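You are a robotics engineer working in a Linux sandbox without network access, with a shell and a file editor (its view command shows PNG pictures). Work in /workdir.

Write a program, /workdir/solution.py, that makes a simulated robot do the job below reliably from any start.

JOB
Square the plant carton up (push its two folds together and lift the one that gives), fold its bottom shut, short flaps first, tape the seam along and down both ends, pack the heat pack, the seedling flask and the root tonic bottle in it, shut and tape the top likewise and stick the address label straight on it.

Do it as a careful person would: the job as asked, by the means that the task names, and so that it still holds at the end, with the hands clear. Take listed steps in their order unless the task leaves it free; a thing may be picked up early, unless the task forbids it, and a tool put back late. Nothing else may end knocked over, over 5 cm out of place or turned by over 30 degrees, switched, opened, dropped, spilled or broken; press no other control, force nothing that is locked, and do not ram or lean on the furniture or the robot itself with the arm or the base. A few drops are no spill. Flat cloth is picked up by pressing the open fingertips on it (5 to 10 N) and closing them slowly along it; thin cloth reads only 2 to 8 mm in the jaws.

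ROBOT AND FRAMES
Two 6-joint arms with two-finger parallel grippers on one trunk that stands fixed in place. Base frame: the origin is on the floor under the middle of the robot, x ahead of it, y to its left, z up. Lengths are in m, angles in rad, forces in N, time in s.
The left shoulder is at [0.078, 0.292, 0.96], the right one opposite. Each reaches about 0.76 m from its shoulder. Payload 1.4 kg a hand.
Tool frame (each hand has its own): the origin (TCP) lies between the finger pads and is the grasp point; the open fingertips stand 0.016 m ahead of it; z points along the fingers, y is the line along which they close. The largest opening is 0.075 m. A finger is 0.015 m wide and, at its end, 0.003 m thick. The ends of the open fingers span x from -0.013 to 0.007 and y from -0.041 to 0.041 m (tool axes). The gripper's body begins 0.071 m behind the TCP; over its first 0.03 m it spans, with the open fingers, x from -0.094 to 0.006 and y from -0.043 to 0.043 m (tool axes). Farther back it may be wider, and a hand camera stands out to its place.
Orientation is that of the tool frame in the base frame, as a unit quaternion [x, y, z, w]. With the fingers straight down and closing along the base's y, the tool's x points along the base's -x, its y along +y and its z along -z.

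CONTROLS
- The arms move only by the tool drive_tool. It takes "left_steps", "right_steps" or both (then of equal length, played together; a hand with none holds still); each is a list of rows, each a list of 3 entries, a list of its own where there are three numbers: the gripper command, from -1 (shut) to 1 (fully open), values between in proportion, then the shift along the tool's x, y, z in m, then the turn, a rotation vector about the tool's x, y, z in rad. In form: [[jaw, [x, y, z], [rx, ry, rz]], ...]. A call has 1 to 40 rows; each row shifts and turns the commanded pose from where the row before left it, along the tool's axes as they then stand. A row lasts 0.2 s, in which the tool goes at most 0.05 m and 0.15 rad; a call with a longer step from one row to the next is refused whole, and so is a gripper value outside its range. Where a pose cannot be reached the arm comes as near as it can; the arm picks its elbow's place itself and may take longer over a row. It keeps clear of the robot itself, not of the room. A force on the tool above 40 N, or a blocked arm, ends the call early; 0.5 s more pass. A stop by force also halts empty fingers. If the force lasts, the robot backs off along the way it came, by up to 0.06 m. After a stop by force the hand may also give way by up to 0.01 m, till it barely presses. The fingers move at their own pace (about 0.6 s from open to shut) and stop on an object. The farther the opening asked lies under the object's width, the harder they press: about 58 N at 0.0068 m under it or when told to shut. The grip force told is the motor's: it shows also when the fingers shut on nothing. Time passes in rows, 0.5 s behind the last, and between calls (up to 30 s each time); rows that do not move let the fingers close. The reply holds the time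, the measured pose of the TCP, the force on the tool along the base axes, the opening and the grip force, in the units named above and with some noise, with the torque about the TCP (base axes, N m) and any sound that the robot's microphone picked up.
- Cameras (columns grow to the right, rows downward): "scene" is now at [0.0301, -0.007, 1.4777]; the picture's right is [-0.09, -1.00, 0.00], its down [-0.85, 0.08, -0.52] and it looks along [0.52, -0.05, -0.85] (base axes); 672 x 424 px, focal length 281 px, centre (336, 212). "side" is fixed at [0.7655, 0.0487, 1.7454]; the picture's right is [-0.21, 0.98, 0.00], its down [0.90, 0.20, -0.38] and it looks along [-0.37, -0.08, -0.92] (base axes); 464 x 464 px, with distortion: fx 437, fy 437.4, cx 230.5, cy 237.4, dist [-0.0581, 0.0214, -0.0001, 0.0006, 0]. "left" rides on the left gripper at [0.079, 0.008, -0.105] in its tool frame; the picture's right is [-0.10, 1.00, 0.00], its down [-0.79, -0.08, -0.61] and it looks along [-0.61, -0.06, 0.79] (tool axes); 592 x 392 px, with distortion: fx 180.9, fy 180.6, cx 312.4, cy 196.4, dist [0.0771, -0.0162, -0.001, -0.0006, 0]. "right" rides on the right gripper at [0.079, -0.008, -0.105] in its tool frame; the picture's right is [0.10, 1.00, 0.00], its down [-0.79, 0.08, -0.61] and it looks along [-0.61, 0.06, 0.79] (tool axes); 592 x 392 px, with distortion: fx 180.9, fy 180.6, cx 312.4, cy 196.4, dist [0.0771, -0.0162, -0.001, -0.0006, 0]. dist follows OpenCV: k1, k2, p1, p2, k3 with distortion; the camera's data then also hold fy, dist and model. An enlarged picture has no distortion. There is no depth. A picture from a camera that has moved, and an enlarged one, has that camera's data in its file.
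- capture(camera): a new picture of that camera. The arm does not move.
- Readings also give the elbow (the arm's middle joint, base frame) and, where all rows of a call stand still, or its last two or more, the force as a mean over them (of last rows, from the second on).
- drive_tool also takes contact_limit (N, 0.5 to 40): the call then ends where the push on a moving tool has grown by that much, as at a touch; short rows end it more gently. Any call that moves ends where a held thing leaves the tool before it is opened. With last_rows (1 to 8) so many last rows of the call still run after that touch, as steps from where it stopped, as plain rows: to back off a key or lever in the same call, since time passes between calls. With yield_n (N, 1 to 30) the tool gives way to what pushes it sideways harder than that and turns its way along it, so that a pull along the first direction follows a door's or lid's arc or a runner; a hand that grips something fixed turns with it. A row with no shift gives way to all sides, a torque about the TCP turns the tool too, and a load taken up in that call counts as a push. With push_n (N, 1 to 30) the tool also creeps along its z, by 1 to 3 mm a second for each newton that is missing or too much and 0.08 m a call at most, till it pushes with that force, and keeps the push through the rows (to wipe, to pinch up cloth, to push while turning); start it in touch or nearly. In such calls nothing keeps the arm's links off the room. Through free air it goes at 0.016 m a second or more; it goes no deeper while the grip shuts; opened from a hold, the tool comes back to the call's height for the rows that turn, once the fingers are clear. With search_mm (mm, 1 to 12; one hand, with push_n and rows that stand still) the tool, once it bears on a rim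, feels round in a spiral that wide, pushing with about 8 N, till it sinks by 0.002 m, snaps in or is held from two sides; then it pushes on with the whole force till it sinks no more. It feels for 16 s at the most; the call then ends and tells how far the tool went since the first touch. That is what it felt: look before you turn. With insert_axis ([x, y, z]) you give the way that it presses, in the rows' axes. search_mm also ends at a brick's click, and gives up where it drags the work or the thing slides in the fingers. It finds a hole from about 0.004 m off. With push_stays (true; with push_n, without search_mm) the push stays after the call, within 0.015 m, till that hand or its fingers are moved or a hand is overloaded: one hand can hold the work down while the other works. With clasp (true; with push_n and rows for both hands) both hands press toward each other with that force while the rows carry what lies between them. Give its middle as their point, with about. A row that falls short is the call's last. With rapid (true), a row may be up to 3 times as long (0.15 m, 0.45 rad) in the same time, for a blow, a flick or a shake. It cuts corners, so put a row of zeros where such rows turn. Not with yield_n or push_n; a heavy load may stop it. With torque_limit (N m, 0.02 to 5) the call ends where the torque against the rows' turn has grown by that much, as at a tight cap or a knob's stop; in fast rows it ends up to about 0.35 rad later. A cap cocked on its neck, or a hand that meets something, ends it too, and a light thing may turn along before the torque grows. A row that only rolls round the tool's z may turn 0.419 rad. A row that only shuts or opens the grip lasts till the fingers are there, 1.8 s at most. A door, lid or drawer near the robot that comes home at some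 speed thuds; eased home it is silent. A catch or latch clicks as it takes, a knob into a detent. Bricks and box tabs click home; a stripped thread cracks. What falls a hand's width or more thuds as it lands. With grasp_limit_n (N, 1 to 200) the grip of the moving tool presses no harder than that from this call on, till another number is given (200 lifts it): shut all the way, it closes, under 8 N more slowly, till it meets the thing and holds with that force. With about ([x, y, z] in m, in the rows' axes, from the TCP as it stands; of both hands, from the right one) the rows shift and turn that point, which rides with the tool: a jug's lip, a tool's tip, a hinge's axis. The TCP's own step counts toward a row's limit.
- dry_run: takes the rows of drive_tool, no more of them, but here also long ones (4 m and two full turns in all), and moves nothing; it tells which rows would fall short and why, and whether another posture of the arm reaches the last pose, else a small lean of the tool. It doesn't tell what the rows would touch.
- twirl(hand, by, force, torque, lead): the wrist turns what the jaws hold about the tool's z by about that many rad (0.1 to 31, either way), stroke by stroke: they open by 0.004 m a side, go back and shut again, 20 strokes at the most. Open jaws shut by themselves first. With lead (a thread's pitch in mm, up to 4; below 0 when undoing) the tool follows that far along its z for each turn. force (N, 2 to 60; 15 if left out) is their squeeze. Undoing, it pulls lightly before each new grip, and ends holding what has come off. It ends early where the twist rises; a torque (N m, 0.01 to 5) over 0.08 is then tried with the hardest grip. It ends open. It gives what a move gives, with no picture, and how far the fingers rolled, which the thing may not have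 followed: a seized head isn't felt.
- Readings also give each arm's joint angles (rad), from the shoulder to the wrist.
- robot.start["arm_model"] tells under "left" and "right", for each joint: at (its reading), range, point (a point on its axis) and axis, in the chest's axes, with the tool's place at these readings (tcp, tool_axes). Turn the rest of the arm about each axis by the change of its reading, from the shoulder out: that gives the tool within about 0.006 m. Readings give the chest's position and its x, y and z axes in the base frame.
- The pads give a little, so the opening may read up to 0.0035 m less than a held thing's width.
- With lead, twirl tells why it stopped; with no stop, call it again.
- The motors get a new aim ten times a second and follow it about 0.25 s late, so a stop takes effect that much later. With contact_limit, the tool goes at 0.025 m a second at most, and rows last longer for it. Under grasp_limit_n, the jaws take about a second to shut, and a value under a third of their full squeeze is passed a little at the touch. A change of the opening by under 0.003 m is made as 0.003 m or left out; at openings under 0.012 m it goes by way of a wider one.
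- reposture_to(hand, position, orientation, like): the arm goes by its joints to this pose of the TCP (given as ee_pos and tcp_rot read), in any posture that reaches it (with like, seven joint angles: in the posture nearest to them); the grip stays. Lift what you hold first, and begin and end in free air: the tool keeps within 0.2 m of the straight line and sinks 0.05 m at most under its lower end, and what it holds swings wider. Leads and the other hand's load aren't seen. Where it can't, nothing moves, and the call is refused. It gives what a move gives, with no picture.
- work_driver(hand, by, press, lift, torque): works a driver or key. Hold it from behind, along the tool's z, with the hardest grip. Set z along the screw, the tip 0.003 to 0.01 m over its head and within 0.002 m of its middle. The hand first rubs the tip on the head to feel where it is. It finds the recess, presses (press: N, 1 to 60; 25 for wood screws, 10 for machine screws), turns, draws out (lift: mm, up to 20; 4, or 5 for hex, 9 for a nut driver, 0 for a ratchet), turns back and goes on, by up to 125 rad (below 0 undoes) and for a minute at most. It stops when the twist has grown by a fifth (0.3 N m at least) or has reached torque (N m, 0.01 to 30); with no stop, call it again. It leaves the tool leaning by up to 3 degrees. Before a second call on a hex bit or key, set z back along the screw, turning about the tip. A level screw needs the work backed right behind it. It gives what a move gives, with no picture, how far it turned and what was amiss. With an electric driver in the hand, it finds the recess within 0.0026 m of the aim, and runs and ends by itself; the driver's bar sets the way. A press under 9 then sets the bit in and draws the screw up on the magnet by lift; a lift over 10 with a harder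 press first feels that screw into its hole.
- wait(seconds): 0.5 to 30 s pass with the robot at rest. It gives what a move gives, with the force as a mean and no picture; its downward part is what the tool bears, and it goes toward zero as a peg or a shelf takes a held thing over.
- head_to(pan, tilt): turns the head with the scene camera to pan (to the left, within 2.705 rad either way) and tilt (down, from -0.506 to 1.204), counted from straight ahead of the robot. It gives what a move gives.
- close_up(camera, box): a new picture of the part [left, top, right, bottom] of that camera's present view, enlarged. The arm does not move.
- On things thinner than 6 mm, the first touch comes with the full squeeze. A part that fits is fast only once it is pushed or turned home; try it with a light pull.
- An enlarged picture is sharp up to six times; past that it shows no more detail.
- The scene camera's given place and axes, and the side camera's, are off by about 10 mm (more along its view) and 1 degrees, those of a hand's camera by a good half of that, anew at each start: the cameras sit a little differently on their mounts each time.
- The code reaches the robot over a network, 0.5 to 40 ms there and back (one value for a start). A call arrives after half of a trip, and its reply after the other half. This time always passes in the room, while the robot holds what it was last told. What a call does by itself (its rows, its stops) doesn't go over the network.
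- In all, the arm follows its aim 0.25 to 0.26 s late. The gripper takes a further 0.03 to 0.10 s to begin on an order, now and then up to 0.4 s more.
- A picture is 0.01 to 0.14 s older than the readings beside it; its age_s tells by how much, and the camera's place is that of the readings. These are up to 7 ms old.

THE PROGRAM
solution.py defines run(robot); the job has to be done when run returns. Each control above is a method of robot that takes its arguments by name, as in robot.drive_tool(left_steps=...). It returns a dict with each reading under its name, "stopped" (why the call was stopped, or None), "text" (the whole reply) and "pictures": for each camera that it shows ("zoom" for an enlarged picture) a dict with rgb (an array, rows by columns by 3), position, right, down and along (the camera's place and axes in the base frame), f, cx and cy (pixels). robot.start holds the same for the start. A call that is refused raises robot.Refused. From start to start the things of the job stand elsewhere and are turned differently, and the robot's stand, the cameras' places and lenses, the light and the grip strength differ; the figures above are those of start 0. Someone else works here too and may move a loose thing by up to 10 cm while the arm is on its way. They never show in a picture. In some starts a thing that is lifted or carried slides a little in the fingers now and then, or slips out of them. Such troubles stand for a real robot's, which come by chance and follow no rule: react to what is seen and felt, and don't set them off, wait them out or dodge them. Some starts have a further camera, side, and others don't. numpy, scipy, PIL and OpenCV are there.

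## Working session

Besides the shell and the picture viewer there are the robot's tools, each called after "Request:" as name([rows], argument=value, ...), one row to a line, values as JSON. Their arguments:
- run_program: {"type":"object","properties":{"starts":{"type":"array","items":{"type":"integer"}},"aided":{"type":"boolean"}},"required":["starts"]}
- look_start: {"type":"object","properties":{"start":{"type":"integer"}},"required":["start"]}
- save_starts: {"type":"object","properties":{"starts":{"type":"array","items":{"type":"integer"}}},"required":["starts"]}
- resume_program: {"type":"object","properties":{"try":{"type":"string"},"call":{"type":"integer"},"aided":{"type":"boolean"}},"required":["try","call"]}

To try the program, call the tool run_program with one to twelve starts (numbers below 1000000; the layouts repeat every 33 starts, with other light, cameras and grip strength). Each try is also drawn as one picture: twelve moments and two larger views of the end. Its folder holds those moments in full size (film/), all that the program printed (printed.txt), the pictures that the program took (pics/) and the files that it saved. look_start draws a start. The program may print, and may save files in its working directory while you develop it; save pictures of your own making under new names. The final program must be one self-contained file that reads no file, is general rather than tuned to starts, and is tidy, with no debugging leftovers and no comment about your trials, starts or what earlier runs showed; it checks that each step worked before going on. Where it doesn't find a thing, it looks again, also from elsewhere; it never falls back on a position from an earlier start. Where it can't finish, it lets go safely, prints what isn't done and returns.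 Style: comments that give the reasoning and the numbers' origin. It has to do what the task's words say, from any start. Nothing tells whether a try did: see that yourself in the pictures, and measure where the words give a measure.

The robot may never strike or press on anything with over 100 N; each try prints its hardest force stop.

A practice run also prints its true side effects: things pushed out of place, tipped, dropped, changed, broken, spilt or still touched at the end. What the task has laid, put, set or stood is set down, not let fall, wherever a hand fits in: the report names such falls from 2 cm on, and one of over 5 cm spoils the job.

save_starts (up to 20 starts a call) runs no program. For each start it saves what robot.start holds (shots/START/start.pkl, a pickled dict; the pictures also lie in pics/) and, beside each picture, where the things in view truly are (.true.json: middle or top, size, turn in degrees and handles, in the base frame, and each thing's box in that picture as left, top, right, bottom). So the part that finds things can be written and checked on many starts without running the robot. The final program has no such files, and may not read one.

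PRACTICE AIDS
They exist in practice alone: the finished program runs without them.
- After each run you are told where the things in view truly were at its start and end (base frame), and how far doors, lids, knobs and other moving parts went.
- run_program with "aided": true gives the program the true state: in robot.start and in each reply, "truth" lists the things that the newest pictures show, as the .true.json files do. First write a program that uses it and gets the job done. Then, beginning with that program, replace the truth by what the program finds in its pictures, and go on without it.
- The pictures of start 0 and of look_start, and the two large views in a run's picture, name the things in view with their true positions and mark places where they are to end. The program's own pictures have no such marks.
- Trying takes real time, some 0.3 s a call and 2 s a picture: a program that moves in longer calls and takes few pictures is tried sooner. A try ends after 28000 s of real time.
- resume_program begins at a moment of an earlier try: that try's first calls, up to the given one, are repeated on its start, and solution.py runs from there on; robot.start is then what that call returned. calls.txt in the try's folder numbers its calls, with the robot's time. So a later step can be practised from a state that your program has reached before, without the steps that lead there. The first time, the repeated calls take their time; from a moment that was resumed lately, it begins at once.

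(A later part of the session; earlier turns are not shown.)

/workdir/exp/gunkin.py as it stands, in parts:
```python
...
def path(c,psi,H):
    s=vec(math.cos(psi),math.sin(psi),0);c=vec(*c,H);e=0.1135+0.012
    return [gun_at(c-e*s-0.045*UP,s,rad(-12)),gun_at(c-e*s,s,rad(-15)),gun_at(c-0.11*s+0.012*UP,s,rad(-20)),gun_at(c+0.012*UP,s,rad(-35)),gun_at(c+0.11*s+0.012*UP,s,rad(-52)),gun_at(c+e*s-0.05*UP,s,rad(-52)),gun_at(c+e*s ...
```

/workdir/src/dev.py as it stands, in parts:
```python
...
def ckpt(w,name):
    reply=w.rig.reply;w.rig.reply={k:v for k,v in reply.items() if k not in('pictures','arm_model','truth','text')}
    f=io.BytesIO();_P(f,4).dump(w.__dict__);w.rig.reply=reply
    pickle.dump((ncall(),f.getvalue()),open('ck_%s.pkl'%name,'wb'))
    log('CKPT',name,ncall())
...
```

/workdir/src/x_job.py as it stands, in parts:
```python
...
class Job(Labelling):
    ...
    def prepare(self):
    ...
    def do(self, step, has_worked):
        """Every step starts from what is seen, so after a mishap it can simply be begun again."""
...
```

Request:
run_program(starts=[368,369,370,371,372,373,374,375,376,377,378,379])

```text
start 368: the program ran to its end; ended at 2459 s after 1356 calls; force stops 0; side effects: none; picture: runs/181_start368/film.png
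truly, at the start (base frame, m): plant carton middle [0.412, 0.149, 0.742], turned -71.0 degrees; heat pack middle [0.619, 0.342, 0.751], turned 127.0 degrees; plant carton inside top [0.365, 0.132, 0.818], turned -71.0 degrees; seedling flask middle [0.362, 0.359, 0.779], turned 118.0 degrees; root tonic bottle middle [0.492, 0.364, 0.781], turned 79.0 degrees; address label middle [0.459, -0.228, 0.815], turned -71.0 degrees; plant carton back bottom flap middle [0.373, -0.024, 0.751], turned to 0.0 degrees (shut 90.0, open 0.0); plant carton front bottom flap middle [0.324, 0.117, 0.742], turned to 0.0 degrees (shut 90.0, open 0.0); plant carton left bottom flap middle [0.316, 0.152, 0.748], turned to 0.0 degrees (shut 90.0, open 0.0); plant carton back wall middle [0.462, 0.007, 0.751], turned to 178.0 degrees (shut 90.0, open 0.0); plant carton left wall middle [0.4, 0.182, 0.748], turned to 2.0 degrees (shut 90.0, open 0.0); plant carton left top flap middle [0.485, 0.211, 0.748], turned to 0.0 degrees (shut 90.0, open 0.0); label feeder middle [0.484, -0.22, 0.777], turned -71.0 degrees; plant carton front top flap middle [0.501, 0.18, 0.742], turned to 0.0 degrees (shut 90.0, open 0.0); plant carton back top flap middle [0.55, 0.038, 0.751], turned to 0.0 degrees (shut 90.0, open 0.0); green tape gun middle [0.549, 0.476, 0.769], turned 1.0 degrees
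truly, at the end (base frame, m): heat pack middle [0.594, 0.473, 0.751], turned -161.0 degrees; plant carton inside top [0.451, 0.188, 0.819], turned -85.0 degrees; seedling flask middle [0.498, 0.381, 0.779], turned 59.0 degrees; root tonic bottle middle [0.413, 0.45, 0.759], turned 24.0 degrees; address label middle [0.459, -0.228, 0.815], turned -71.0 degrees; parts block middle [0.408, -0.72, 0.748], turned -90.0 degrees; level float middle [0.408, -0.763, 0.789], turned -90.0 degrees; pot deck middle [0.518, -0.495, 0.754], turned -2.0 degrees; level tube middle [0.408, -0.812, 0.78], turned -90.0 degrees; green tape gun middle [0.556, 0.479, 0.792], turned 1.0 degrees; plant carton left bottom flap middle [0.407, 0.22, 0.75], turned to -1.2 degrees (shut 90.0, open 0.0)
truly, parts that move: plant carton back bottom flap turns from 90 (shut) to 0 (open) degrees: 0 at the start, -24.1 to 3.3 on the way, -10.4 at the end; plant carton front bottom flap turns from 90 (shut) to 0 (open) degrees: 0 at the start, -0.9 to 1.3 on the way, -0.6 at the end; plant carton left bottom flap turns from 90 (shut) to 0 (open) degrees: 0 at the start, -1.3 to 0.4 on the way, -1.2 at the end; plant carton back wall turns from 90 (shut) to 0 (open) degrees: 178 at the start, 177.3 to 178 on the way, 178 at the end; plant carton left wall turns from 90 (shut) to 0 (open) degrees: 2 at the start, 2 to 2.7 on the way, 2 at the end; plant carton left top flap turns from 90 (shut) to 0 (open) degrees: 0 at the start, 0 to 0 on the way, 0 at the end; plant carton front top flap turns from 90 (shut) to 0 (open) degrees: 0 at the start, 0 to 0.4 on the way, 0.4 at the end; plant carton back top flap turns from 90 (shut) to 0 (open) degrees: 0 at the start, 0 to 0 on the way, 0 at the end
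Stopped, as the carton has been moved. Not done: square the carton up; stand it bottom up; fold the bottom's short flaps in; crease the bottom's far flap; crease the bottom's near flap; shut and tape the bottom; tip it on end; stand it upright; pack the heat pack; pack the flask; pack the bottle; fold the top's short flaps in; crease the top's far flap; crease the top's near flap; shut and tape the top; put the tape gun back; stick the label on; press it down.

start 369: the program ran to its end; ended at 1482 s after 911 calls; force stops 0; side effects: none; picture: runs/181_start369/film.png
truly, at the start (base frame, m): heat pack middle [0.705, 0.297, 0.751], turned -19.0 degrees; plant carton inside top [0.427, 0.206, 0.818], turned -84.0 degrees; seedling flask middle [0.449, 0.381, 0.779], turned -141.0 degrees; root tonic bottle middle [0.525, 0.404, 0.781], turned -94.0 degrees; address label middle [0.456, -0.205, 0.815], turned -92.0 degrees; plant carton back bottom flap middle [0.398, 0.052, 0.751], turned to 0.0 degrees (shut 90.0, open 0.0); plant carton back wall middle [0.491, 0.062, 0.751], turned to 178.0 degrees (shut 90.0, open 0.0); plant carton front bottom flap middle [0.383, 0.201, 0.742], turned to 0.0 degrees (shut 90.0, open 0.0); label feeder middle [0.482, -0.206, 0.777], turned -92.0 degrees; plant carton left bottom flap middle [0.383, 0.237, 0.748], turned to 0.0 degrees (shut 90.0, open 0.0); plant carton back top flap middle [0.585, 0.071, 0.751], turned to 0.0 degrees (shut 90.0, open 0.0); plant carton left wall middle [0.473, 0.246, 0.748], turned to 2.0 degrees (shut 90.0, open 0.0)
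truly, at the end (base frame, m): heat pack middle [0.398, 0.041, 0.758], turned -146.0 degrees; plant carton inside top [0.456, 0.051, 0.748], turned -150.0 degrees; seedling flask middle [0.479, 0.021, 0.783], turned -112.0 degrees; root tonic bottle middle [0.445, 0.098, 0.784], turned -140.0 degrees; address label middle [0.441, 0.083, 0.855], turned -61.0 degrees; level float middle [0.458, -0.713, 0.789], turned -90.0 degrees; parts block middle [0.458, -0.67, 0.748], turned -90.0 degrees; level tube middle [0.458, -0.762, 0.78], turned -90.0 degrees; green tape gun middle [0.535, 0.523, 0.769], turned 4.0 degrees; pot deck middle [0.568, -0.445, 0.754], turned -2.0 degrees
truly, parts that move: plant carton back bottom flap turns from 90 (shut) to 0 (open) degrees: 0 at the start, -17.3 to 90.6 on the way, 90 at the end; plant carton back wall turns from 90 (shut) to 0 (open) degrees: 178 at the start, 45 to 178 on the way, 90 at the end; plant carton front bottom flap turns from 90 (shut) to 0 (open) degrees: 0 at the start, -0.1 to 90.6 on the way, 90 at the end; plant carton left bottom flap turns from 90 (shut) to 0 (open) degrees: 0 at the start, 0 to 156.6 on the way, 90.4 at the end; plant carton back top flap turns from 90 (shut) to 0 (open) degrees: 0 at the start, -1.2 to 90.5 on the way, 90.5 at the end; plant carton left wall turns from 90 (shut) to 0 (open) degrees: 2 at the start, 2 to 135 on the way, 90 at the end; plant carton left top flap turns from 90 (shut) to 0 (open) degrees: 0 at the start, -0.3 to 157.7 on the way, 93 at the end; plant carton front top flap turns from 90 (shut) to 0 (open) degrees: 0 at the start, -1.7 to 90.5 on the way, 90.4 at the end

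start 370: the program ran to its end; ended at 1341 s after 781 calls; force stops 0; side effects: none; picture: runs/181_start370/film.png
truly, at the start (base frame, m): plant carton middle [0.423, 0.044, 0.742], turned -96.0 degrees; heat pack middle [0.535, 0.23, 0.751], turned 89.0 degrees; plant carton inside top [0.373, 0.049, 0.818], turned -96.0 degrees; seedling flask middle [0.387, 0.239, 0.779], turned 101.0 degrees; root tonic bottle middle [0.465, 0.23, 0.781], turned 10.0 degrees; address label middle [0.601, -0.338, 0.815], turned -94.0 degrees; plant carton back bottom flap middle [0.315, -0.096, 0.751], turned to 0.0 degrees (shut 90.0, open 0.0); plant carton front bottom flap middle [0.329, 0.053, 0.742], turned to 0.0 degrees (shut 90.0, open 0.0); plant carton left bottom flap middle [0.336, 0.088, 0.748], turned to 0.0 degrees (shut 90.0, open 0.0); plant carton back wall middle [0.408, -0.105, 0.751], turned to 178.0 degrees (shut 90.0, open 0.0); plant carton left wall middle [0.426, 0.079, 0.748], turned to 2.0 degrees (shut 90.0, open 0.0); plant carton back top flap middle [0.502, -0.114, 0.751], turned to 0.0 degrees (shut 90.0, open 0.0); plant carton front top flap middle [0.516, 0.035, 0.742], turned to 0.0 degrees (shut 90.0, open 0.0); plant carton left top flap middle [0.515, 0.071, 0.748], turned to 0.0 degrees (shut 90.0, open 0.0)
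truly, at the end (base frame, m): heat pack middle [0.378, 0.028, 0.758], turned 30.0 degrees; plant carton inside top [0.444, 0.041, 0.748], turned -149.0 degrees; seedling flask middle [0.464, 0.009, 0.783], turned -127.0 degrees; root tonic bottle middle [0.434, 0.081, 0.784], turned -44.0 degrees; address label middle [0.431, 0.073, 0.855], turned -60.0 degrees; pot deck middle [0.518, -0.595, 0.754], turned -2.0 degrees; parts block middle [0.408, -0.82, 0.748], turned -90.0 degrees; level float middle [0.408, -0.863, 0.789], turned -90.0 degrees
truly, parts that move: plant carton back bottom flap turns from 90 (shut) to 0 (open) degrees: 0 at the start, -20.6 to 90.5 on the way, 90 at the end; plant carton front bottom flap turns from 90 (shut) to 0 (open) degrees: 0 at the start, -0.5 to 90.5 on the way, 90 at the end; plant carton left bottom flap turns from 90 (shut) to 0 (open) degrees: 0 at the start, 0 to 154.2 on the way, 89.7 at the end; plant carton back wall turns from 90 (shut) to 0 (open) degrees: 178 at the start, 45 to 178 on the way, 89.9 at the end; plant carton left wall turns from 90 (shut) to 0 (open) degrees: 2 at the start, 2 to 135 on the way, 90.1 at the end; plant carton back top flap turns from 90 (shut) to 0 (open) degrees: 0 at the start, -0.9 to 90.5 on the way, 90.4 at the end; plant carton front top flap turns from 90 (shut) to 0 (open) degrees: 0 at the start, -1.7 to 90.5 on the way, 90.4 at the end; plant carton left top flap turns from 90 (shut) to 0 (open) degrees: 0 at the start, -0.6 to 154.6 on the way, 92.1 at the end

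start 371: the program ran to its end; ended at 1326 s after 801 calls; force stops 0; side effects: none; picture: runs/181_start371/film.png
truly, at the start (base frame, m): plant carton middle [0.419, 0.154, 0.742], turned -88.0 degrees; heat pack middle [0.536, 0.344, 0.751], turned 23.0 degrees; plant carton inside top [0.369, 0.153, 0.818], turned -88.0 degrees; seedling flask middle [0.366, 0.335, 0.779], turned 60.0 degrees; root tonic bottle middle [0.608, 0.262, 0.781], turned -103.0 degrees; address label middle [0.536, -0.249, 0.815], turned -63.0 degrees; plant carton back bottom flap middle [0.329, 0.002, 0.751], turned to 0.0 degrees (shut 90.0, open 0.0); plant carton back wall middle [0.423, 0.005, 0.751], turned to 178.0 degrees (shut 90.0, open 0.0); plant carton front bottom flap middle [0.325, 0.152, 0.742], turned to 0.0 degrees (shut 90.0, open 0.0); plant carton left bottom flap middle [0.328, 0.187, 0.748], turned to 0.0 degrees (shut 90.0, open 0.0); plant carton back top flap middle [0.516, 0.007, 0.751], turned to 0.0 degrees (shut 90.0, open 0.0); plant carton left wall middle [0.418, 0.19, 0.748], turned to 2.0 degrees (shut 90.0, open 0.0); green tape gun middle [0.489, 0.481, 0.769], turned -1.0 degrees; plant carton front top flap middle [0.512, 0.157, 0.742], turned to 0.0 degrees (shut 90.0, open 0.0); plant carton left top flap middle [0.508, 0.192, 0.748], turned to 0.0 degrees (shut 90.0, open 0.0); label feeder middle [0.559, -0.237, 0.777], turned -63.0 degrees
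truly, at the end (base frame, m): heat pack middle [0.388, 0.029, 0.758], turned -153.0 degrees; plant carton inside top [0.452, 0.044, 0.748], turned -152.0 degrees; seedling flask middle [0.474, 0.015, 0.783], turned -143.0 degrees; root tonic bottle middle [0.446, 0.087, 0.784], turned 131.0 degrees; address label middle [0.437, 0.078, 0.855], turned -63.0 degrees; parts block middle [0.408, -0.72, 0.748], turned -90.0 degrees; level float middle [0.408, -0.763, 0.789], turned -90.0 degrees; green tape gun middle [0.481, 0.481, 0.769], turned 1.0 degrees; pot deck middle [0.518, -0.495, 0.754], turned -2.0 degrees; level tube middle [0.408, -0.812, 0.78], turned -90.0 degrees
truly, parts that move: plant carton back bottom flap turns from 90 (shut) to 0 (open) degrees: 0 at the start, -19.1 to 90.5 on the way, 90 at the end; plant carton back wall turns from 90 (shut) to 0 (open) degrees: 178 at the start, 45 to 178 on the way, 89.7 at the end; plant carton front bottom flap turns from 90 (shut) to 0 (open) degrees: 0 at the start, -1.5 to 90.5 on the way, 90 at the end; plant carton left bottom flap turns from 90 (shut) to 0 (open) degrees: 0 at the start, 0 to 153.6 on the way, 89.7 at the end; plant carton back top flap turns from 90 (shut) to 0 (open) degrees: 0 at the start, -1.1 to 90.4 on the way, 90.3 at the end; plant carton left wall turns from 90 (shut) to 0 (open) degrees: 2 at the start, 2 to 135 on the way, 90.3 at the end; plant carton front top flap turns from 90 (shut) to 0 (open) degrees: 0 at the start, -1.7 to 90.4 on the way, 90.3 at the end; plant carton left top flap turns from 90 (shut) to 0 (open) degrees: 0 at the start, -1.3 to 150.2 on the way, 90.5 at the end

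start 372: the program ran to its end; ended at 2020 s after 1230 calls; force stops 0; side effects: none; picture: runs/181_start372/film.png
truly, at the start (base frame, m): heat pack middle [0.669, 0.316, 0.751], turned 94.0 degrees; plant carton inside top [0.473, 0.146, 0.818], turned -100.0 degrees; seedling flask middle [0.428, 0.324, 0.779], turned -92.0 degrees; root tonic bottle middle [0.517, 0.32, 0.781], turned -118.0 degrees; address label middle [0.461, -0.188, 0.815], turned -124.0 degrees; plant carton back bottom flap middle [0.403, 0.007, 0.751], turned to 0.0 degrees (shut 90.0, open 0.0); plant carton right bottom flap middle [0.4, -0.029, 0.744], turned to -0.0 degrees (shut 90.0, open 0.0); plant carton back wall middle [0.495, -0.01, 0.751], turned to 178.0 degrees (shut 90.0, open 0.0); plant carton front bottom flap middle [0.43, 0.154, 0.742], turned to 0.0 degrees (shut 90.0, open 0.0); plant carton left bottom flap middle [0.44, 0.188, 0.748], turned to 0.0 degrees (shut 90.0, open 0.0); label feeder middle [0.482, -0.202, 0.777], turned -124.0 degrees; plant carton back top flap middle [0.587, -0.027, 0.751], turned to 0.0 degrees (shut 90.0, open 0.0); plant carton left wall middle [0.529, 0.172, 0.748], turned to 2.0 degrees (shut 90.0, open 0.0); green tape gun middle [0.52, 0.478, 0.769], turned -2.0 degrees; plant carton front top flap middle [0.614, 0.12, 0.742], turned to 0.0 degrees (shut 90.0, open 0.0); plant carton left top flap middle [0.617, 0.155, 0.748], turned to 0.0 degrees (shut 90.0, open 0.0)
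truly, at the end (base frame, m): heat pack middle [0.398, 0.022, 0.758], turned 31.0 degrees; plant carton inside top [0.458, 0.04, 0.748], turned -150.0 degrees; seedling flask middle [0.475, 0.006, 0.783], turned 68.0 degrees; root tonic bottle middle [0.444, 0.082, 0.784], turned -79.0 degrees; address label middle [0.442, 0.073, 0.855], turned -61.0 degrees; parts block middle [0.408, -0.72, 0.748], turned -90.0 degrees; level float middle [0.408, -0.763, 0.789], turned -90.0 degrees; green tape gun middle [0.515, 0.478, 0.769], turned -2.0 degrees; level tube middle [0.408, -0.812, 0.78], turned -90.0 degrees; pot deck middle [0.518, -0.495, 0.754], turned -2.0 degrees
truly, parts that move: plant carton back bottom flap turns from 90 (shut) to 0 (open) degrees: 0 at the start, -20 to 90.4 on the way, 90 at the end; plant carton right bottom flap turns from 90 (shut) to 0 (open) degrees: -0 at the start, -1.4 to 152.8 on the way, 89.7 at the end; plant carton back wall turns from 90 (shut) to 0 (open) degrees: 178 at the start, 45 to 178 on the way, 90.1 at the end; plant carton front bottom flap turns from 90 (shut) to 0 (open) degrees: 0 at the start, -1.3 to 90.4 on the way, 90 at the end; plant carton left bottom flap turns from 90 (shut) to 0 (open) degrees: 0 at the start, 0 to 156.6 on the way, 89.7 at the end; plant carton back top flap turns from 90 (shut) to 0 (open) degrees: 0 at the start, -1.1 to 90.4 on the way, 90.3 at the end; plant carton left wall turns from 90 (shut) to 0 (open) degrees: 2 at the start, 2 to 135 on the way, 89.9 at the end; plant carton front top flap turns from 90 (shut) to 0 (open) degrees: 0 at the start, -1.1 to 90.4 on the way, 90.3 at the end

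start 373: the program ran to its end; ended at 1746 s after 1058 calls; force stops 0; side effects: none; picture: runs/181_start373/film.png
truly, at the start (base frame, m): heat pack middle [0.618, 0.335, 0.751], turned -30.0 degrees; plant carton inside top [0.417, 0.129, 0.818], turned -89.0 degrees; seedling flask middle [0.364, 0.305, 0.779], turned 88.0 degrees; root tonic bottle middle [0.471, 0.365, 0.781], turned -93.0 degrees; address label middle [0.493, -0.239, 0.815], turned -84.0 degrees; plant carton back bottom flap middle [0.376, -0.022, 0.751], turned to 0.0 degrees (shut 90.0, open 0.0); plant carton left bottom flap middle [0.376, 0.163, 0.748], turned to 0.0 degrees (shut 90.0, open 0.0); plant carton front bottom flap middle [0.373, 0.128, 0.742], turned to 0.0 degrees (shut 90.0, open 0.0); plant carton left wall middle [0.466, 0.165, 0.748], turned to 2.0 degrees (shut 90.0, open 0.0); plant carton back wall middle [0.47, -0.02, 0.751], turned to 178.0 degrees (shut 90.0, open 0.0); plant carton left top flap middle [0.556, 0.167, 0.748], turned to 0.0 degrees (shut 90.0, open 0.0); plant carton back top flap middle [0.564, -0.018, 0.751], turned to 0.0 degrees (shut 90.0, open 0.0); plant carton front top flap middle [0.561, 0.132, 0.742], turned to 0.0 degrees (shut 90.0, open 0.0); label feeder middle [0.519, -0.236, 0.777], turned -84.0 degrees; green tape gun middle [0.531, 0.478, 0.769], turned 0.0 degrees
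truly, at the end (base frame, m): heat pack middle [0.564, 0.492, 0.751], turned 23.0 degrees; plant carton inside top [0.463, 0.167, 0.819], turned -86.0 degrees; seedling flask middle [0.496, 0.382, 0.779], turned 65.0 degrees; root tonic bottle middle [0.415, 0.425, 0.781], turned -98.0 degrees; address label middle [0.493, -0.239, 0.815], turned -84.0 degrees; parts block middle [0.408, -0.72, 0.748], turned -90.0 degrees; level float middle [0.408, -0.763, 0.789], turned -90.0 degrees; pot deck middle [0.518, -0.495, 0.754], turned -2.0 degrees; green tape gun middle [0.537, 0.476, 0.791], turned 1.0 degrees; level tube middle [0.408, -0.812, 0.78], turned -90.0 degrees
truly, parts that move: plant carton back bottom flap turns from 90 (shut) to 0 (open) degrees: 0 at the start, -1.3 to 3 on the way, 1.2 at the end; plant carton left bottom flap turns from 90 (shut) to 0 (open) degrees: 0 at the start, -1.1 to 0.4 on the way, -1 at the end; plant carton front bottom flap turns from 90 (shut) to 0 (open) degrees: 0 at the start, 0 to 1.5 on the way, 1.3 at the end; plant carton left wall turns from 90 (shut) to 0 (open) degrees: 2 at the start, 2 to 2 on the way, 2 at the end; plant carton back wall turns from 90 (shut) to 0 (open) degrees: 178 at the start, 178 to 178 on the way, 178 at the end; plant carton left top flap turns from 90 (shut) to 0 (open) degrees: 0 at the start, 0 to 0 on the way, -0 at the end; plant carton back top flap turns from 90 (shut) to 0 (open) degrees: 0 at the start, 0 to 0 on the way, 0 at the end; plant carton front top flap turns from 90 (shut) to 0 (open) degrees: 0 at the start, 0 to 0.4 on the way, 0.4 at the end
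Stopped, as the fingertips did not get into the carton. Not done: square the carton up; stand it bottom up; fold the bottom's short flaps in; crease the bottom's far flap; crease the bottom's near flap; shut and tape the bottom; tip it on end; stand it upright; pack the heat pack; pack the flask; pack the bottle; fold the top's short flaps in; crease the top's far flap; crease the top's near flap; shut and tape the top; put the tape gun back; stick the label on; press it down.

start 374: the program ran to its end; ended at 1316 s after 795 calls; force stops 0; side effects: none; picture: runs/181_start374/film.png
truly, at the start (base frame, m): heat pack middle [0.628, 0.355, 0.751], turned -3.0 degrees; plant carton inside top [0.476, 0.17, 0.818], turned -90.0 degrees; seedling flask middle [0.397, 0.357, 0.779], turned -26.0 degrees; root tonic bottle middle [0.544, 0.311, 0.781], turned -164.0 degrees; address label middle [0.563, -0.21, 0.815], turned -90.0 degrees; plant carton left bottom flap middle [0.436, 0.205, 0.748], turned to 0.0 degrees (shut 90.0, open 0.0); plant carton back bottom flap middle [0.432, 0.02, 0.751], turned to 0.0 degrees (shut 90.0, open 0.0); plant carton front bottom flap middle [0.432, 0.17, 0.742], turned to 0.0 degrees (shut 90.0, open 0.0); plant carton left wall middle [0.526, 0.205, 0.748], turned to 2.0 degrees (shut 90.0, open 0.0); plant carton back wall middle [0.526, 0.02, 0.751], turned to 178.0 degrees (shut 90.0, open 0.0); plant carton left top flap middle [0.616, 0.205, 0.748], turned to 0.0 degrees (shut 90.0, open 0.0); green tape gun middle [0.557, 0.479, 0.769], turned 2.0 degrees; plant carton front top flap middle [0.62, 0.17, 0.742], turned to 0.0 degrees (shut 90.0, open 0.0); label feeder middle [0.589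, -0.21, 0.777], turned -90.0 degrees; plant carton back top flap middle [0.62, 0.02, 0.751], turned to 0.0 degrees (shut 90.0, open 0.0)
truly, at the end (base frame, m): heat pack middle [0.391, 0.028, 0.758], turned -143.0 degrees; plant carton inside top [0.456, 0.047, 0.748], turned -145.0 degrees; seedling flask middle [0.478, 0.023, 0.783], turned 131.0 degrees; root tonic bottle middle [0.445, 0.089, 0.784], turned 73.0 degrees; address label middle [0.437, 0.076, 0.855], turned -55.0 degrees; parts block middle [0.458, -0.72, 0.748], turned -90.0 degrees; level float middle [0.458, -0.763, 0.789], turned -90.0 degrees; level tube middle [0.458, -0.812, 0.78], turned -90.0 degrees; green tape gun middle [0.546, 0.475, 0.769], turned 3.0 degrees; pot deck middle [0.568, -0.495, 0.754], turned -2.0 degrees
truly, parts that move: plant carton left bottom flap turns from 90 (shut) to 0 (open) degrees: 0 at the start, 0 to 155.4 on the way, 89.7 at the end; plant carton back bottom flap turns from 90 (shut) to 0 (open) degrees: 0 at the start, -20.1 to 90.5 on the way, 90 at the end; plant carton front bottom flap turns from 90 (shut) to 0 (open) degrees: 0 at the start, -1.4 to 90.5 on the way, 90 at the end; plant carton left wall turns from 90 (shut) to 0 (open) degrees: 2 at the start, 2 to 135 on the way, 89.9 at the end; plant carton back wall turns from 90 (shut) to 0 (open) degrees: 178 at the start, 45 to 178 on the way, 90.1 at the end; plant carton left top flap turns from 90 (shut) to 0 (open) degrees: 0 at the start, -0.8 to 153.4 on the way, 90.5 at the end; plant carton front top flap turns from 90 (shut) to 0 (open) degrees: 0 at the start, -1 to 90.4 on the way, 90.3 at the end; plant carton back top flap turns from 90 (shut) to 0 (open) degrees: 0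 at the start, -1 to 90.3 on the way, 90.3 at the end

start 375: the program ran to its end; ended at 1366 s after 815 calls; force stops 0; side effects: none; picture: runs/181_start375/film.png
truly, at the start (base frame, m): plant carton middle [0.47, 0.02, 0.742], turned -82.0 degrees; heat pack middle [0.687, 0.204, 0.751], turned 0.0 degrees; plant carton inside top [0.421, 0.013, 0.818], turned -82.0 degrees; seedling flask middle [0.551, 0.207, 0.779], turned 179.0 degrees; root tonic bottle middle [0.665, 0.104, 0.781], turned -103.0 degrees; address label middle [0.44, -0.321, 0.815], turned -109.0 degrees; plant carton back bottom flap middle [0.398, -0.142, 0.751], turned to 0.0 degrees (shut 90.0, open 0.0); plant carton front bottom flap middle [0.377, 0.007, 0.742], turned to 0.0 degrees (shut 90.0, open 0.0); plant carton left bottom flap middle [0.376, 0.042, 0.748], turned to 0.0 degrees (shut 90.0, open 0.0); plant carton back wall middle [0.491, -0.129, 0.751], turned to 178.0 degrees (shut 90.0, open 0.0); plant carton left wall middle [0.466, 0.054, 0.748], turned to 2.0 degrees (shut 90.0, open 0.0); label feeder middle [0.464, -0.33, 0.777], turned -109.0 degrees; plant carton left top flap middle [0.555, 0.067, 0.748], turned to 0.0 degrees (shut 90.0, open 0.0); green tape gun middle [0.573, 0.32, 0.769], turned 0.0 degrees; plant carton back top flap middle [0.584, -0.116, 0.751], turned to 0.0 degrees (shut 90.0, open 0.0); plant carton front top flap middle [0.563, 0.032, 0.742], turned to 0.0 degrees (shut 90.0, open 0.0)
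truly, at the end (base frame, m): plant carton middle [0.483, -0.023, 0.797], turned -146.0 degrees; heat pack middle [0.379, 0.026, 0.758], turned -145.0 degrees; plant carton inside top [0.44, 0.041, 0.748], turned -146.0 degrees; seedling flask middle [0.47, 0.005, 0.783], turned -43.0 degrees; root tonic bottle middle [0.43, 0.084, 0.784], turned -159.0 degrees; address label middle [0.428, 0.074, 0.855], turned -57.0 degrees; label feeder middle [0.464, -0.33, 0.777], turned -109.0 degrees; pot deck middle [0.568, -0.645, 0.754], turned -2.0 degrees
truly, parts that move: plant carton back bottom flap turns from 90 (shut) to 0 (open) degrees: 0 at the start, -19.8 to 90.5 on the way, 90 at the end; plant carton front bottom flap turns from 90 (shut) to 0 (open) degrees: 0 at the start, -0.4 to 90.6 on the way, 90 at the end; plant carton left bottom flap turns from 90 (shut) to 0 (open) degrees: 0 at the start, 0 to 158.6 on the way, 91.2 at the end; plant carton back wall turns from 90 (shut) to 0 (open) degrees: 178 at the start, 45 to 178 on the way, 89.2 at the end; plant carton left wall turns from 90 (shut) to 0 (open) degrees: 2 at the start, 2 to 135 on the way, 90.8 at the end; plant carton left top flap turns from 90 (shut) to 0 (open) degrees: 0 at the start, -0.3 to 156.3 on the way, 93.9 at the end; plant carton back top flap turns from 90 (shut) to 0 (open) degrees: 0 at the start, -0.9 to 90.5 on the way, 90.5 at the end; plant carton front top flap turns from 90 (shut) to 0 (open) degrees: 0 at the start, -1.1 to 90.6 on the way, 90.5 at the end

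start 376: the program ran to its end; ended at 1376 s after 832 calls; force stops 0; side effects: none; picture: runs/181_start376/film.png
truly, at the start (base frame, m): heat pack middle [0.659, 0.208, 0.751], turned -18.0 degrees; plant carton inside top [0.439, 0.051, 0.818], turned -90.0 degrees; seedling flask middle [0.41, 0.212, 0.779], turned -101.0 degrees; root tonic bottle middle [0.545, 0.219, 0.781], turned -82.0 degrees; address label middle [0.452, -0.314, 0.815], turned -116.0 degrees; plant carton back bottom flap middle [0.395, -0.099, 0.751], turned to 0.0 degrees (shut 90.0, open 0.0); plant carton front bottom flap middle [0.395, 0.051, 0.742], turned to 0.0 degrees (shut 90.0, open 0.0); plant carton left bottom flap middle [0.399, 0.086, 0.748], turned to 0.0 degrees (shut 90.0, open 0.0); plant carton back wall middle [0.489, -0.099, 0.751], turned to 178.0 degrees (shut 90.0, open 0.0); plant carton left wall middle [0.489, 0.086, 0.748], turned to 2.0 degrees (shut 90.0, open 0.0); plant carton back top flap middle [0.582, -0.099, 0.751], turned to 0.0 degrees (shut 90.0, open 0.0); label feeder middle [0.476, -0.326, 0.777], turned -116.0 degrees; plant carton front top flap middle [0.583, 0.051, 0.742], turned to 0.0 degrees (shut 90.0, open 0.0); plant carton left top flap middle [0.579, 0.086, 0.748], turned to 0.0 degrees (shut 90.0, open 0.0)
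truly, at the end (base frame, m): plant carton middle [0.503, -0.014, 0.797], turned -150.0 degrees; heat pack middle [0.399, 0.038, 0.758], turned -146.0 degrees; plant carton inside top [0.465, 0.053, 0.748], turned -150.0 degrees; seedling flask middle [0.483, 0.026, 0.783], turned -26.0 degrees; root tonic bottle middle [0.455, 0.094, 0.784], turned -127.0 degrees; address label middle [0.446, 0.086, 0.855], turned -60.0 degrees; label feeder middle [0.476, -0.326, 0.777], turned -116.0 degrees; pot deck middle [0.568, -0.645, 0.754], turned -2.0 degrees
truly, parts that move: plant carton back bottom flap turns from 90 (shut) to 0 (open) degrees: 0 at the start, -17.6 to 90.5 on the way, 90 at the end; plant carton front bottom flap turns from 90 (shut) to 0 (open) degrees: 0 at the start, -0.8 to 90.5 on the way, 90 at the end; plant carton left bottom flap turns from 90 (shut) to 0 (open) degrees: 0 at the start, 0 to 155.5 on the way, 89.7 at the end; plant carton back wall turns from 90 (shut) to 0 (open) degrees: 178 at the start, 45 to 178 on the way, 90.5 at the end; plant carton left wall turns from 90 (shut) to 0 (open) degrees: 2 at the start, 2 to 135 on the way, 89.5 at the end; plant carton back top flap turns from 90 (shut) to 0 (open) degrees: 0 at the start, -1.1 to 90.6 on the way, 90.6 at the end; plant carton front top flap turns from 90 (shut) to 0 (open) degrees: 0 at the start, -1.8 to 90.6 on the way, 90.5 at the end; plant carton left top flap turns from 90 (shut) to 0 (open) degrees: 0 at the start, -0.7 to 158.3 on the way, 94 at the end

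start 377: the program ran to its end; ended at 1386 s after 812 calls; force stops 0; side effects: none; picture: runs/181_start377/film.png
truly, at the start (base frame, m): heat pack middle [0.667, 0.394, 0.751], turned -163.0 degrees; plant carton inside top [0.419, 0.204, 0.818], turned -88.0 degrees; seedling flask middle [0.381, 0.397, 0.779], turned 99.0 degrees; root tonic bottle middle [0.457, 0.39, 0.781], turned 67.0 degrees; address label middle [0.653, -0.191, 0.815], turned -94.0 degrees; plant carton back bottom flap middle [0.379, 0.053, 0.751], turned to 0.0 degrees (shut 90.0, open 0.0); plant carton left bottom flap middle [0.377, 0.238, 0.748], turned to 0.0 degrees (shut 90.0, open 0.0); plant carton front bottom flap middle [0.375, 0.203, 0.742], turned to 0.0 degrees (shut 90.0, open 0.0); plant carton left wall middle [0.467, 0.24, 0.748], turned to 2.0 degrees (shut 90.0, open 0.0); plant carton back wall middle [0.473, 0.056, 0.751], turned to 178.0 degrees (shut 90.0, open 0.0); plant carton left top flap middle [0.557, 0.243, 0.748], turned to 0.0 degrees (shut 90.0, open 0.0); plant carton front top flap middle [0.562, 0.208, 0.742], turned to 0.0 degrees (shut 90.0, open 0.0); plant carton back top flap middle [0.567, 0.058, 0.751], turned to 0.0 degrees (shut 90.0, open 0.0); green tape gun middle [0.552, 0.526, 0.769], turned 1.0 degrees
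truly, at the end (base frame, m): heat pack middle [0.392, 0.043, 0.758], turned 29.0 degrees; plant carton inside top [0.458, 0.054, 0.748], turned -151.0 degrees; seedling flask middle [0.479, 0.022, 0.783], turned -102.0 degrees; root tonic bottle middle [0.453, 0.094, 0.784], turned -65.0 degrees; address label middle [0.442, 0.089, 0.855], turned -62.0 degrees; level float middle [0.458, -0.713, 0.789], turned -90.0 degrees; parts block middle [0.458, -0.67, 0.748], turned -90.0 degrees; level tube middle [0.458, -0.762, 0.78], turned -90.0 degrees; green tape gun middle [0.551, 0.522, 0.769], turned 1.0 degrees; pot deck middle [0.568, -0.445, 0.754], turned -2.0 degrees
truly, parts that move: plant carton back bottom flap turns from 90 (shut) to 0 (open) degrees: 0 at the start, -22.5 to 90.3 on the way, 90 at the end; plant carton left bottom flap turns from 90 (shut) to 0 (open) degrees: 0 at the start, 0 to 155 on the way, 89.7 at the end; plant carton front bottom flap turns from 90 (shut) to 0 (open) degrees: 0 at the start, -0.7 to 90.4 on the way, 90 at the end; plant carton left wall turns from 90 (shut) to 0 (open) degrees: 2 at the start, 2 to 135 on the way, 90.3 at the end; plant carton back wall turns from 90 (shut) to 0 (open) degrees: 178 at the start, 45 to 178 on the way, 89.7 at the end; plant carton left top flap turns from 90 (shut) to 0 (open) degrees: 0 at the start, -0.3 to 156.6 on the way, 91.7 at the end; plant carton front top flap turns from 90 (shut) to 0 (open) degrees: 0 at the start, -1.4 to 90.4 on the way, 90.4 at the end; plant carton back top flap turns from 90 (shut) to 0 (open) degrees: 0 at the start, -2 to 90.4 on the way, 90.4 at the end

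start 378: the program ran to its end; ended at 1313 s after 809 calls; force stops 0; side effects: none; picture: runs/181_start378/film.png
truly, at the start (base frame, m): heat pack middle [0.628, 0.305, 0.751], turned -3.0 degrees; plant carton inside top [0.476, 0.12, 0.818], turned -90.0 degrees; seedling flask middle [0.382, 0.297, 0.779], turned 171.0 degrees; root tonic bottle middle [0.531, 0.261, 0.781], turned -18.0 degrees; address label middle [0.563, -0.26, 0.815], turned -90.0 degrees; plant carton back bottom flap middle [0.432, -0.03, 0.751], turned to 0.0 degrees (shut 90.0, open 0.0); plant carton left bottom flap middle [0.436, 0.155, 0.748], turned to 0.0 degrees (shut 90.0, open 0.0); plant carton front bottom flap middle [0.432, 0.12, 0.742], turned to 0.0 degrees (shut 90.0, open 0.0); plant carton left wall middle [0.526, 0.155, 0.748], turned to 2.0 degrees (shut 90.0, open 0.0); plant carton back wall middle [0.526, -0.03, 0.751], turned to 178.0 degrees (shut 90.0, open 0.0); green tape gun middle [0.557, 0.429, 0.769], turned 2.0 degrees; plant carton left top flap middle [0.616, 0.155, 0.748], turned to 0.0 degrees (shut 90.0, open 0.0); plant carton back top flap middle [0.62, -0.03, 0.751], turned to 0.0 degrees (shut 90.0, open 0.0); plant carton front top flap middle [0.62, 0.12, 0.742], turned to 0.0 degrees (shut 90.0, open 0.0)
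truly, at the end (base frame, m): heat pack middle [0.388, 0.025, 0.758], turned -148.0 degrees; plant carton inside top [0.447, 0.042, 0.748], turned -148.0 degrees; seedling flask middle [0.47, 0.009, 0.783], turned -47.0 degrees; root tonic bottle middle [0.442, 0.084, 0.784], turned -142.0 degrees; address label middle [0.435, 0.074, 0.855], turned -59.0 degrees; parts block middle [0.458, -0.77, 0.748], turned -90.0 degrees; level float middle [0.458, -0.813, 0.789], turned -90.0 degrees; pot deck middle [0.568, -0.545, 0.754], turned -2.0 degrees; green tape gun middle [0.551, 0.425, 0.769], turned 2.0 degrees; level tube middle [0.458, -0.862, 0.78], turned -90.0 degrees
truly, parts that move: plant carton back bottom flap turns from 90 (shut) to 0 (open) degrees: 0 at the start, -19.5 to 90.4 on the way, 90 at the end; plant carton left bottom flap turns from 90 (shut) to 0 (open) degrees: 0 at the start, 0 to 154.1 on the way, 89.7 at the end; plant carton front bottom flap turns from 90 (shut) to 0 (open) degrees: 0 at the start, -0.3 to 90.5 on the way, 90 at the end; plant carton left wall turns from 90 (shut) to 0 (open) degrees: 2 at the start, 2 to 135 on the way, 90.5 at the end; plant carton back wall turns from 90 (shut) to 0 (open) degrees: 178 at the start, 45 to 178 on the way, 89.5 at the end; plant carton left top flap turns from 90 (shut) to 0 (open) degrees: 0 at the start, -0.4 to 155 on the way, 92.7 at the end; plant carton back top flap turns from 90 (shut) to 0 (open) degrees: 0 at the start, -0.6 to 90.5 on the way, 90.5 at the end; plant carton front top flap turns from 90 (shut) to 0 (open) degrees: 0 at the start, -1.5 to 90.5 on the way, 90.4 at the end

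start 379: the program ran to its end; ended at 1480 s after 859 calls; force stops 0; side effects: none; picture: runs/181_start379/film.png
truly, at the start (base frame, m): heat pack middle [0.571, 0.357, 0.751], turned -161.0 degrees; plant carton inside top [0.358, 0.151, 0.818], turned -95.0 degrees; seedling flask middle [0.329, 0.319, 0.779], turned -82.0 degrees; root tonic bottle middle [0.602, 0.172, 0.781], turned -155.0 degrees; address label middle [0.463, -0.21, 0.815], turned -90.0 degrees; plant carton back bottom flap middle [0.301, 0.006, 0.751], turned to 0.0 degrees (shut 90.0, open 0.0); plant carton left bottom flap middle [0.321, 0.19, 0.748], turned to 0.0 degrees (shut 90.0, open 0.0); plant carton back wall middle [0.395, -0.002, 0.751], turned to 178.0 degrees (shut 90.0, open 0.0); plant carton front bottom flap middle [0.314, 0.155, 0.742], turned to 0.0 degrees (shut 90.0, open 0.0); plant carton left wall middle [0.41, 0.182, 0.748], turned to 2.0 degrees (shut 90.0, open 0.0); plant carton back top flap middle [0.488, -0.01, 0.751], turned to 0.0 degrees (shut 90.0, open 0.0); plant carton left top flap middle [0.5, 0.174, 0.748], turned to 0.0 degrees (shut 90.0, open 0.0); label feeder middle [0.489, -0.21, 0.777], turned -90.0 degrees; green tape gun middle [0.457, 0.479, 0.769], turned 2.0 degrees; plant carton front top flap middle [0.501, 0.139, 0.742], turned to 0.0 degrees (shut 90.0, open 0.0)
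truly, at the end (base frame, m): heat pack middle [0.36, 0.026, 0.758], turned 39.0 degrees; plant carton inside top [0.426, 0.04, 0.748], turned -145.0 degrees; seedling flask middle [0.444, 0.019, 0.783], turned 78.0 degrees; root tonic bottle middle [0.412, 0.082, 0.784], turned 73.0 degrees; address label middle [0.404, 0.072, 0.855], turned -56.0 degrees; parts block middle [0.358, -0.72, 0.748], turned -90.0 degrees; level float middle [0.358, -0.763, 0.789], turned -90.0 degrees; green tape gun middle [0.445, 0.471, 0.769], turned 2.0 degrees; pot deck middle [0.468, -0.495, 0.754], turned -2.0 degrees; level tube middle [0.358, -0.812, 0.78], turned -90.0 degrees; watering trough middle [0.538, -0.74, 0.771], turned -90.0 degrees
truly, parts that move: plant carton back bottom flap turns from 90 (shut) to 0 (open) degrees: 0 at the start, -23.2 to 90.5 on the way, 90 at the end; plant carton left bottom flap turns from 90 (shut) to 0 (open) degrees: 0 at the start, 0 to 158.6 on the way, 89.9 at the end; plant carton back wall turns from 90 (shut) to 0 (open) degrees: 178 at the start, 45 to 178 on the way, 89.5 at the end; plant carton front bottom flap turns from 90 (shut) to 0 (open) degrees: 0 at the start, -1.4 to 90.5 on the way, 90 at the end; plant carton left wall turns from 90 (shut) to 0 (open) degrees: 2 at the start, 2 to 135 on the way, 90.5 at the end; plant carton back top flap turns from 90 (shut) to 0 (open) degrees: 0 at the start, -1.2 to 90.5 on the way, 90.5 at the end; plant carton left top flap turns from 90 (shut) to 0 (open) degrees: 0 at the start, -0.7 to 157.3 on the way, 92.7 at the end; plant carton front top flap turns from 90 (shut) to 0 (open) degrees: 0 at the start, -1.6 to 90.5 on the way, 90.4 at the end
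```

```bash
cd /workdir; python3 - <<'EOF'
import glob,os
out=[]
for s,picks in ((368,(0.3,0.45,0.6,1.0)),(373,(0.3,0.45,0.6,1.0)),(372,(0.2,0.3,0.4,0.5))):
    z=sorted(glob.glob('/workdir/runs/181_start%d/pics/*_zoom.png'%s),key=lambda f:int(os.path.basename(f).split('_')[0]))
    n=[int(os.path.basename(f).split('_')[0]) for f in z]
    first=[f for f,a,b in zip(z[1:],n,n[1:]) if b-a>=9]
    out+=[first[min(len(first)-1,int(p*len(first)))] for p in picks]
os.system('cd /workdir && ./mont 4 330 '+' '.join(out))
EOF
grep -n "def shell" -A12 src/*.py | cut -d- -f3- | head -16; grep -n "def gap(self, balls" -A4 src/*.py | head; grep -n "^def clearance" -A4 src/*.py
```

```text
        """The same as balls."""
        return np.pad(self.points(levels, fineness), ((0, 0), (0, 1)))


# The robot's own platform, head pole and arm columns, fitted to what dry_run refuses.
OWN_BODY = [Thing(pose((0.0, 0.0, 0.75)), (0.16, 0.48, 0.10)), Thing(pose((0.0, 0.0, 1.1)), (0.045, 0.045, 0.5), True)]
OWN_COLUMNS = [Thing(pose((BASE_X, s * BASE_Y, 0.9)), (0.045, 0.045, 0.13), True) for s in (1, -1)]


def own_gap(balls):
    return min(clearance(balls, OWN_BODY), clearance(balls[:-4], OWN_COLUMNS))      # the last balls are the upper arm

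src/d_room.py:51:    def gap(self, balls):
src/d_room.py-52-        p = np.abs((balls[:, :3] - self.T[:3, 3]) @ self.T[:3, :3])
src/d_room.py-53-        if self.is_round:
src/d_room.py-54-            p = np.column_stack([np.hypot(p[:, 0], p[:, 1]) - self.half[0], p[:, 2] - self.half[2]])
src/d_room.py-55-        else:
src/d_room.py:82:def clearance(balls, things):
src/d_room.py-83-    return min((t.gap(balls) for t in things), default=1.0)
src/d_room.py-84-
src/d_room.py-85-
src/d_room.py-86-def tip_pose(point, R, at=(0.002, 0.0, TIP)):
```

View /tmp/a.png

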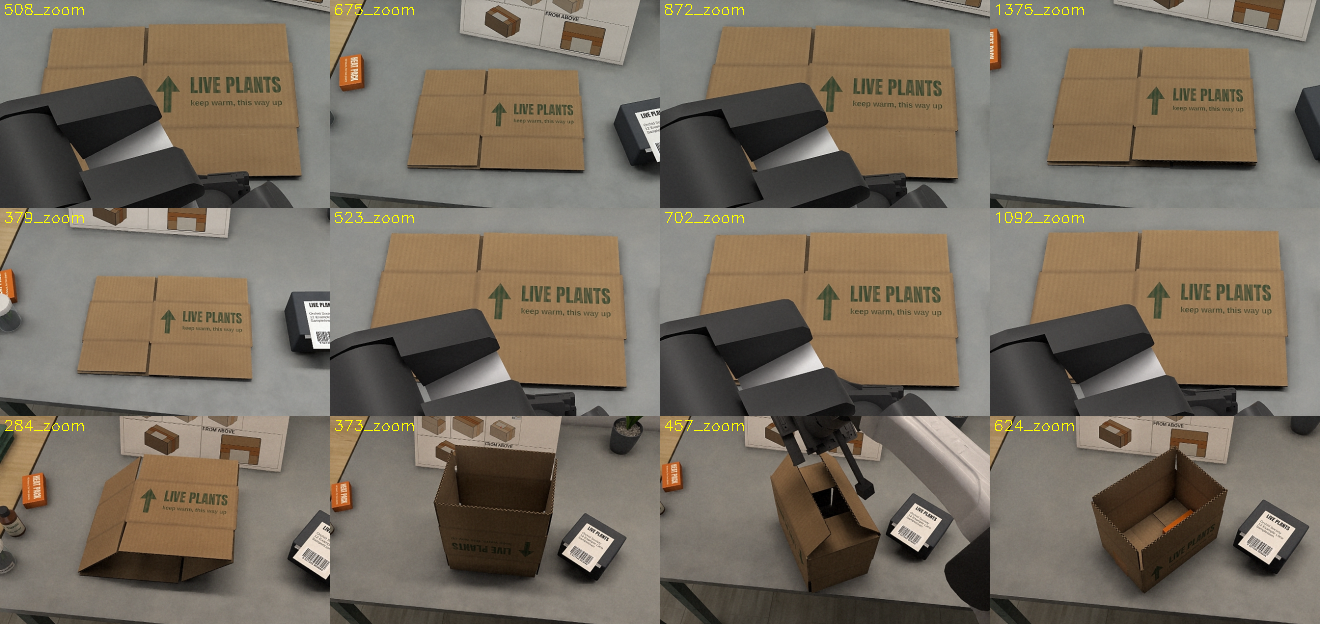

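```bash
cd /workdir && cat > exp/sq.py <<'EOF'
_k=[0]
def main(w):
    global DEBUG
    def D(tag):
        if tag in('hooked','pinned'): tt(w)
        if tag=='mishap':
            _k[0]+=1
            if _k[0]>=MAXM: raise RuntimeError('enough')
    DEBUG=D
    if not hasattr(w,'next'):
        w.prepare();w.next=0;tt(w)
    steps=w.steps()
    while w.next<3:
        log('=====',w.next,steps[w.next][0])
        _k[0]=0 if w.next==2 else -9
        w.do(*steps[w.next][1:]);w.next+=1
        ckpt(w,str(w.next))
MAXM=1
EOF
./mk exp/sq.py; sed -n '/def hook\|def enter\|def square_up/,$p' src/h_square.py | head -5; grep -n "def \|^[A-Z_]* =" src/h_square.py
```

```text
    def square_up(self):
        for _ in range(5):
            if self.carton.angle > rad(25):
                break
            self.lay_flat_carton()
5:FLAT_ANGLE = rad(2)
6:ENTRY_X = 0.374         # from here on the left wrist clears the platform with the fingers as low as 33 degrees
7:OVERBEND = rad(137)     # as far as the walls go
8:TIP_MIDDLE = vec(0.002, 0, TIP)
9:OUTER_TIP = vec(0.002, -MAX_OPENING / 2, TIP)       # the tip of the right hand's right finger
10:UPPER_EDGE = vec(0.002, 0.003, TIP)                 # of the shut fingertips
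11:LOWER_EDGE = vec(0.002, -0.003, TIP)
12:PIN = 18
13:SET_TIME = 6            # s that a crease is held bent, for it takes its set slowly
14:LEANS = np.radians((35, 27, 20, 12))                # the more the lifting finger leans, the less it needs friction
17:def rest_angle(bent):
22:def lifting_pose(C, angle, lean, pitch, off=0.0, x=-0.11):
37:    def flat_goal(self, now):
44:        def gaps(place):
49:        def cost(goal):
61:    def slide_flat(self, goal):
87:    def lay_flat_carton(self):
100:    def plan_lift(self, C, beside):
110:    def entry_axes(self, C):
126:    def pin_lower_layer(self, R):
139:        def tips(depth, z):
189:    def open_carton(self):
205:    def bend_walls(self, C, lift, start, end):
222:    def plan_overbend(self, carton):
237:    def overbend(self):
251:    def square_up(self):
```

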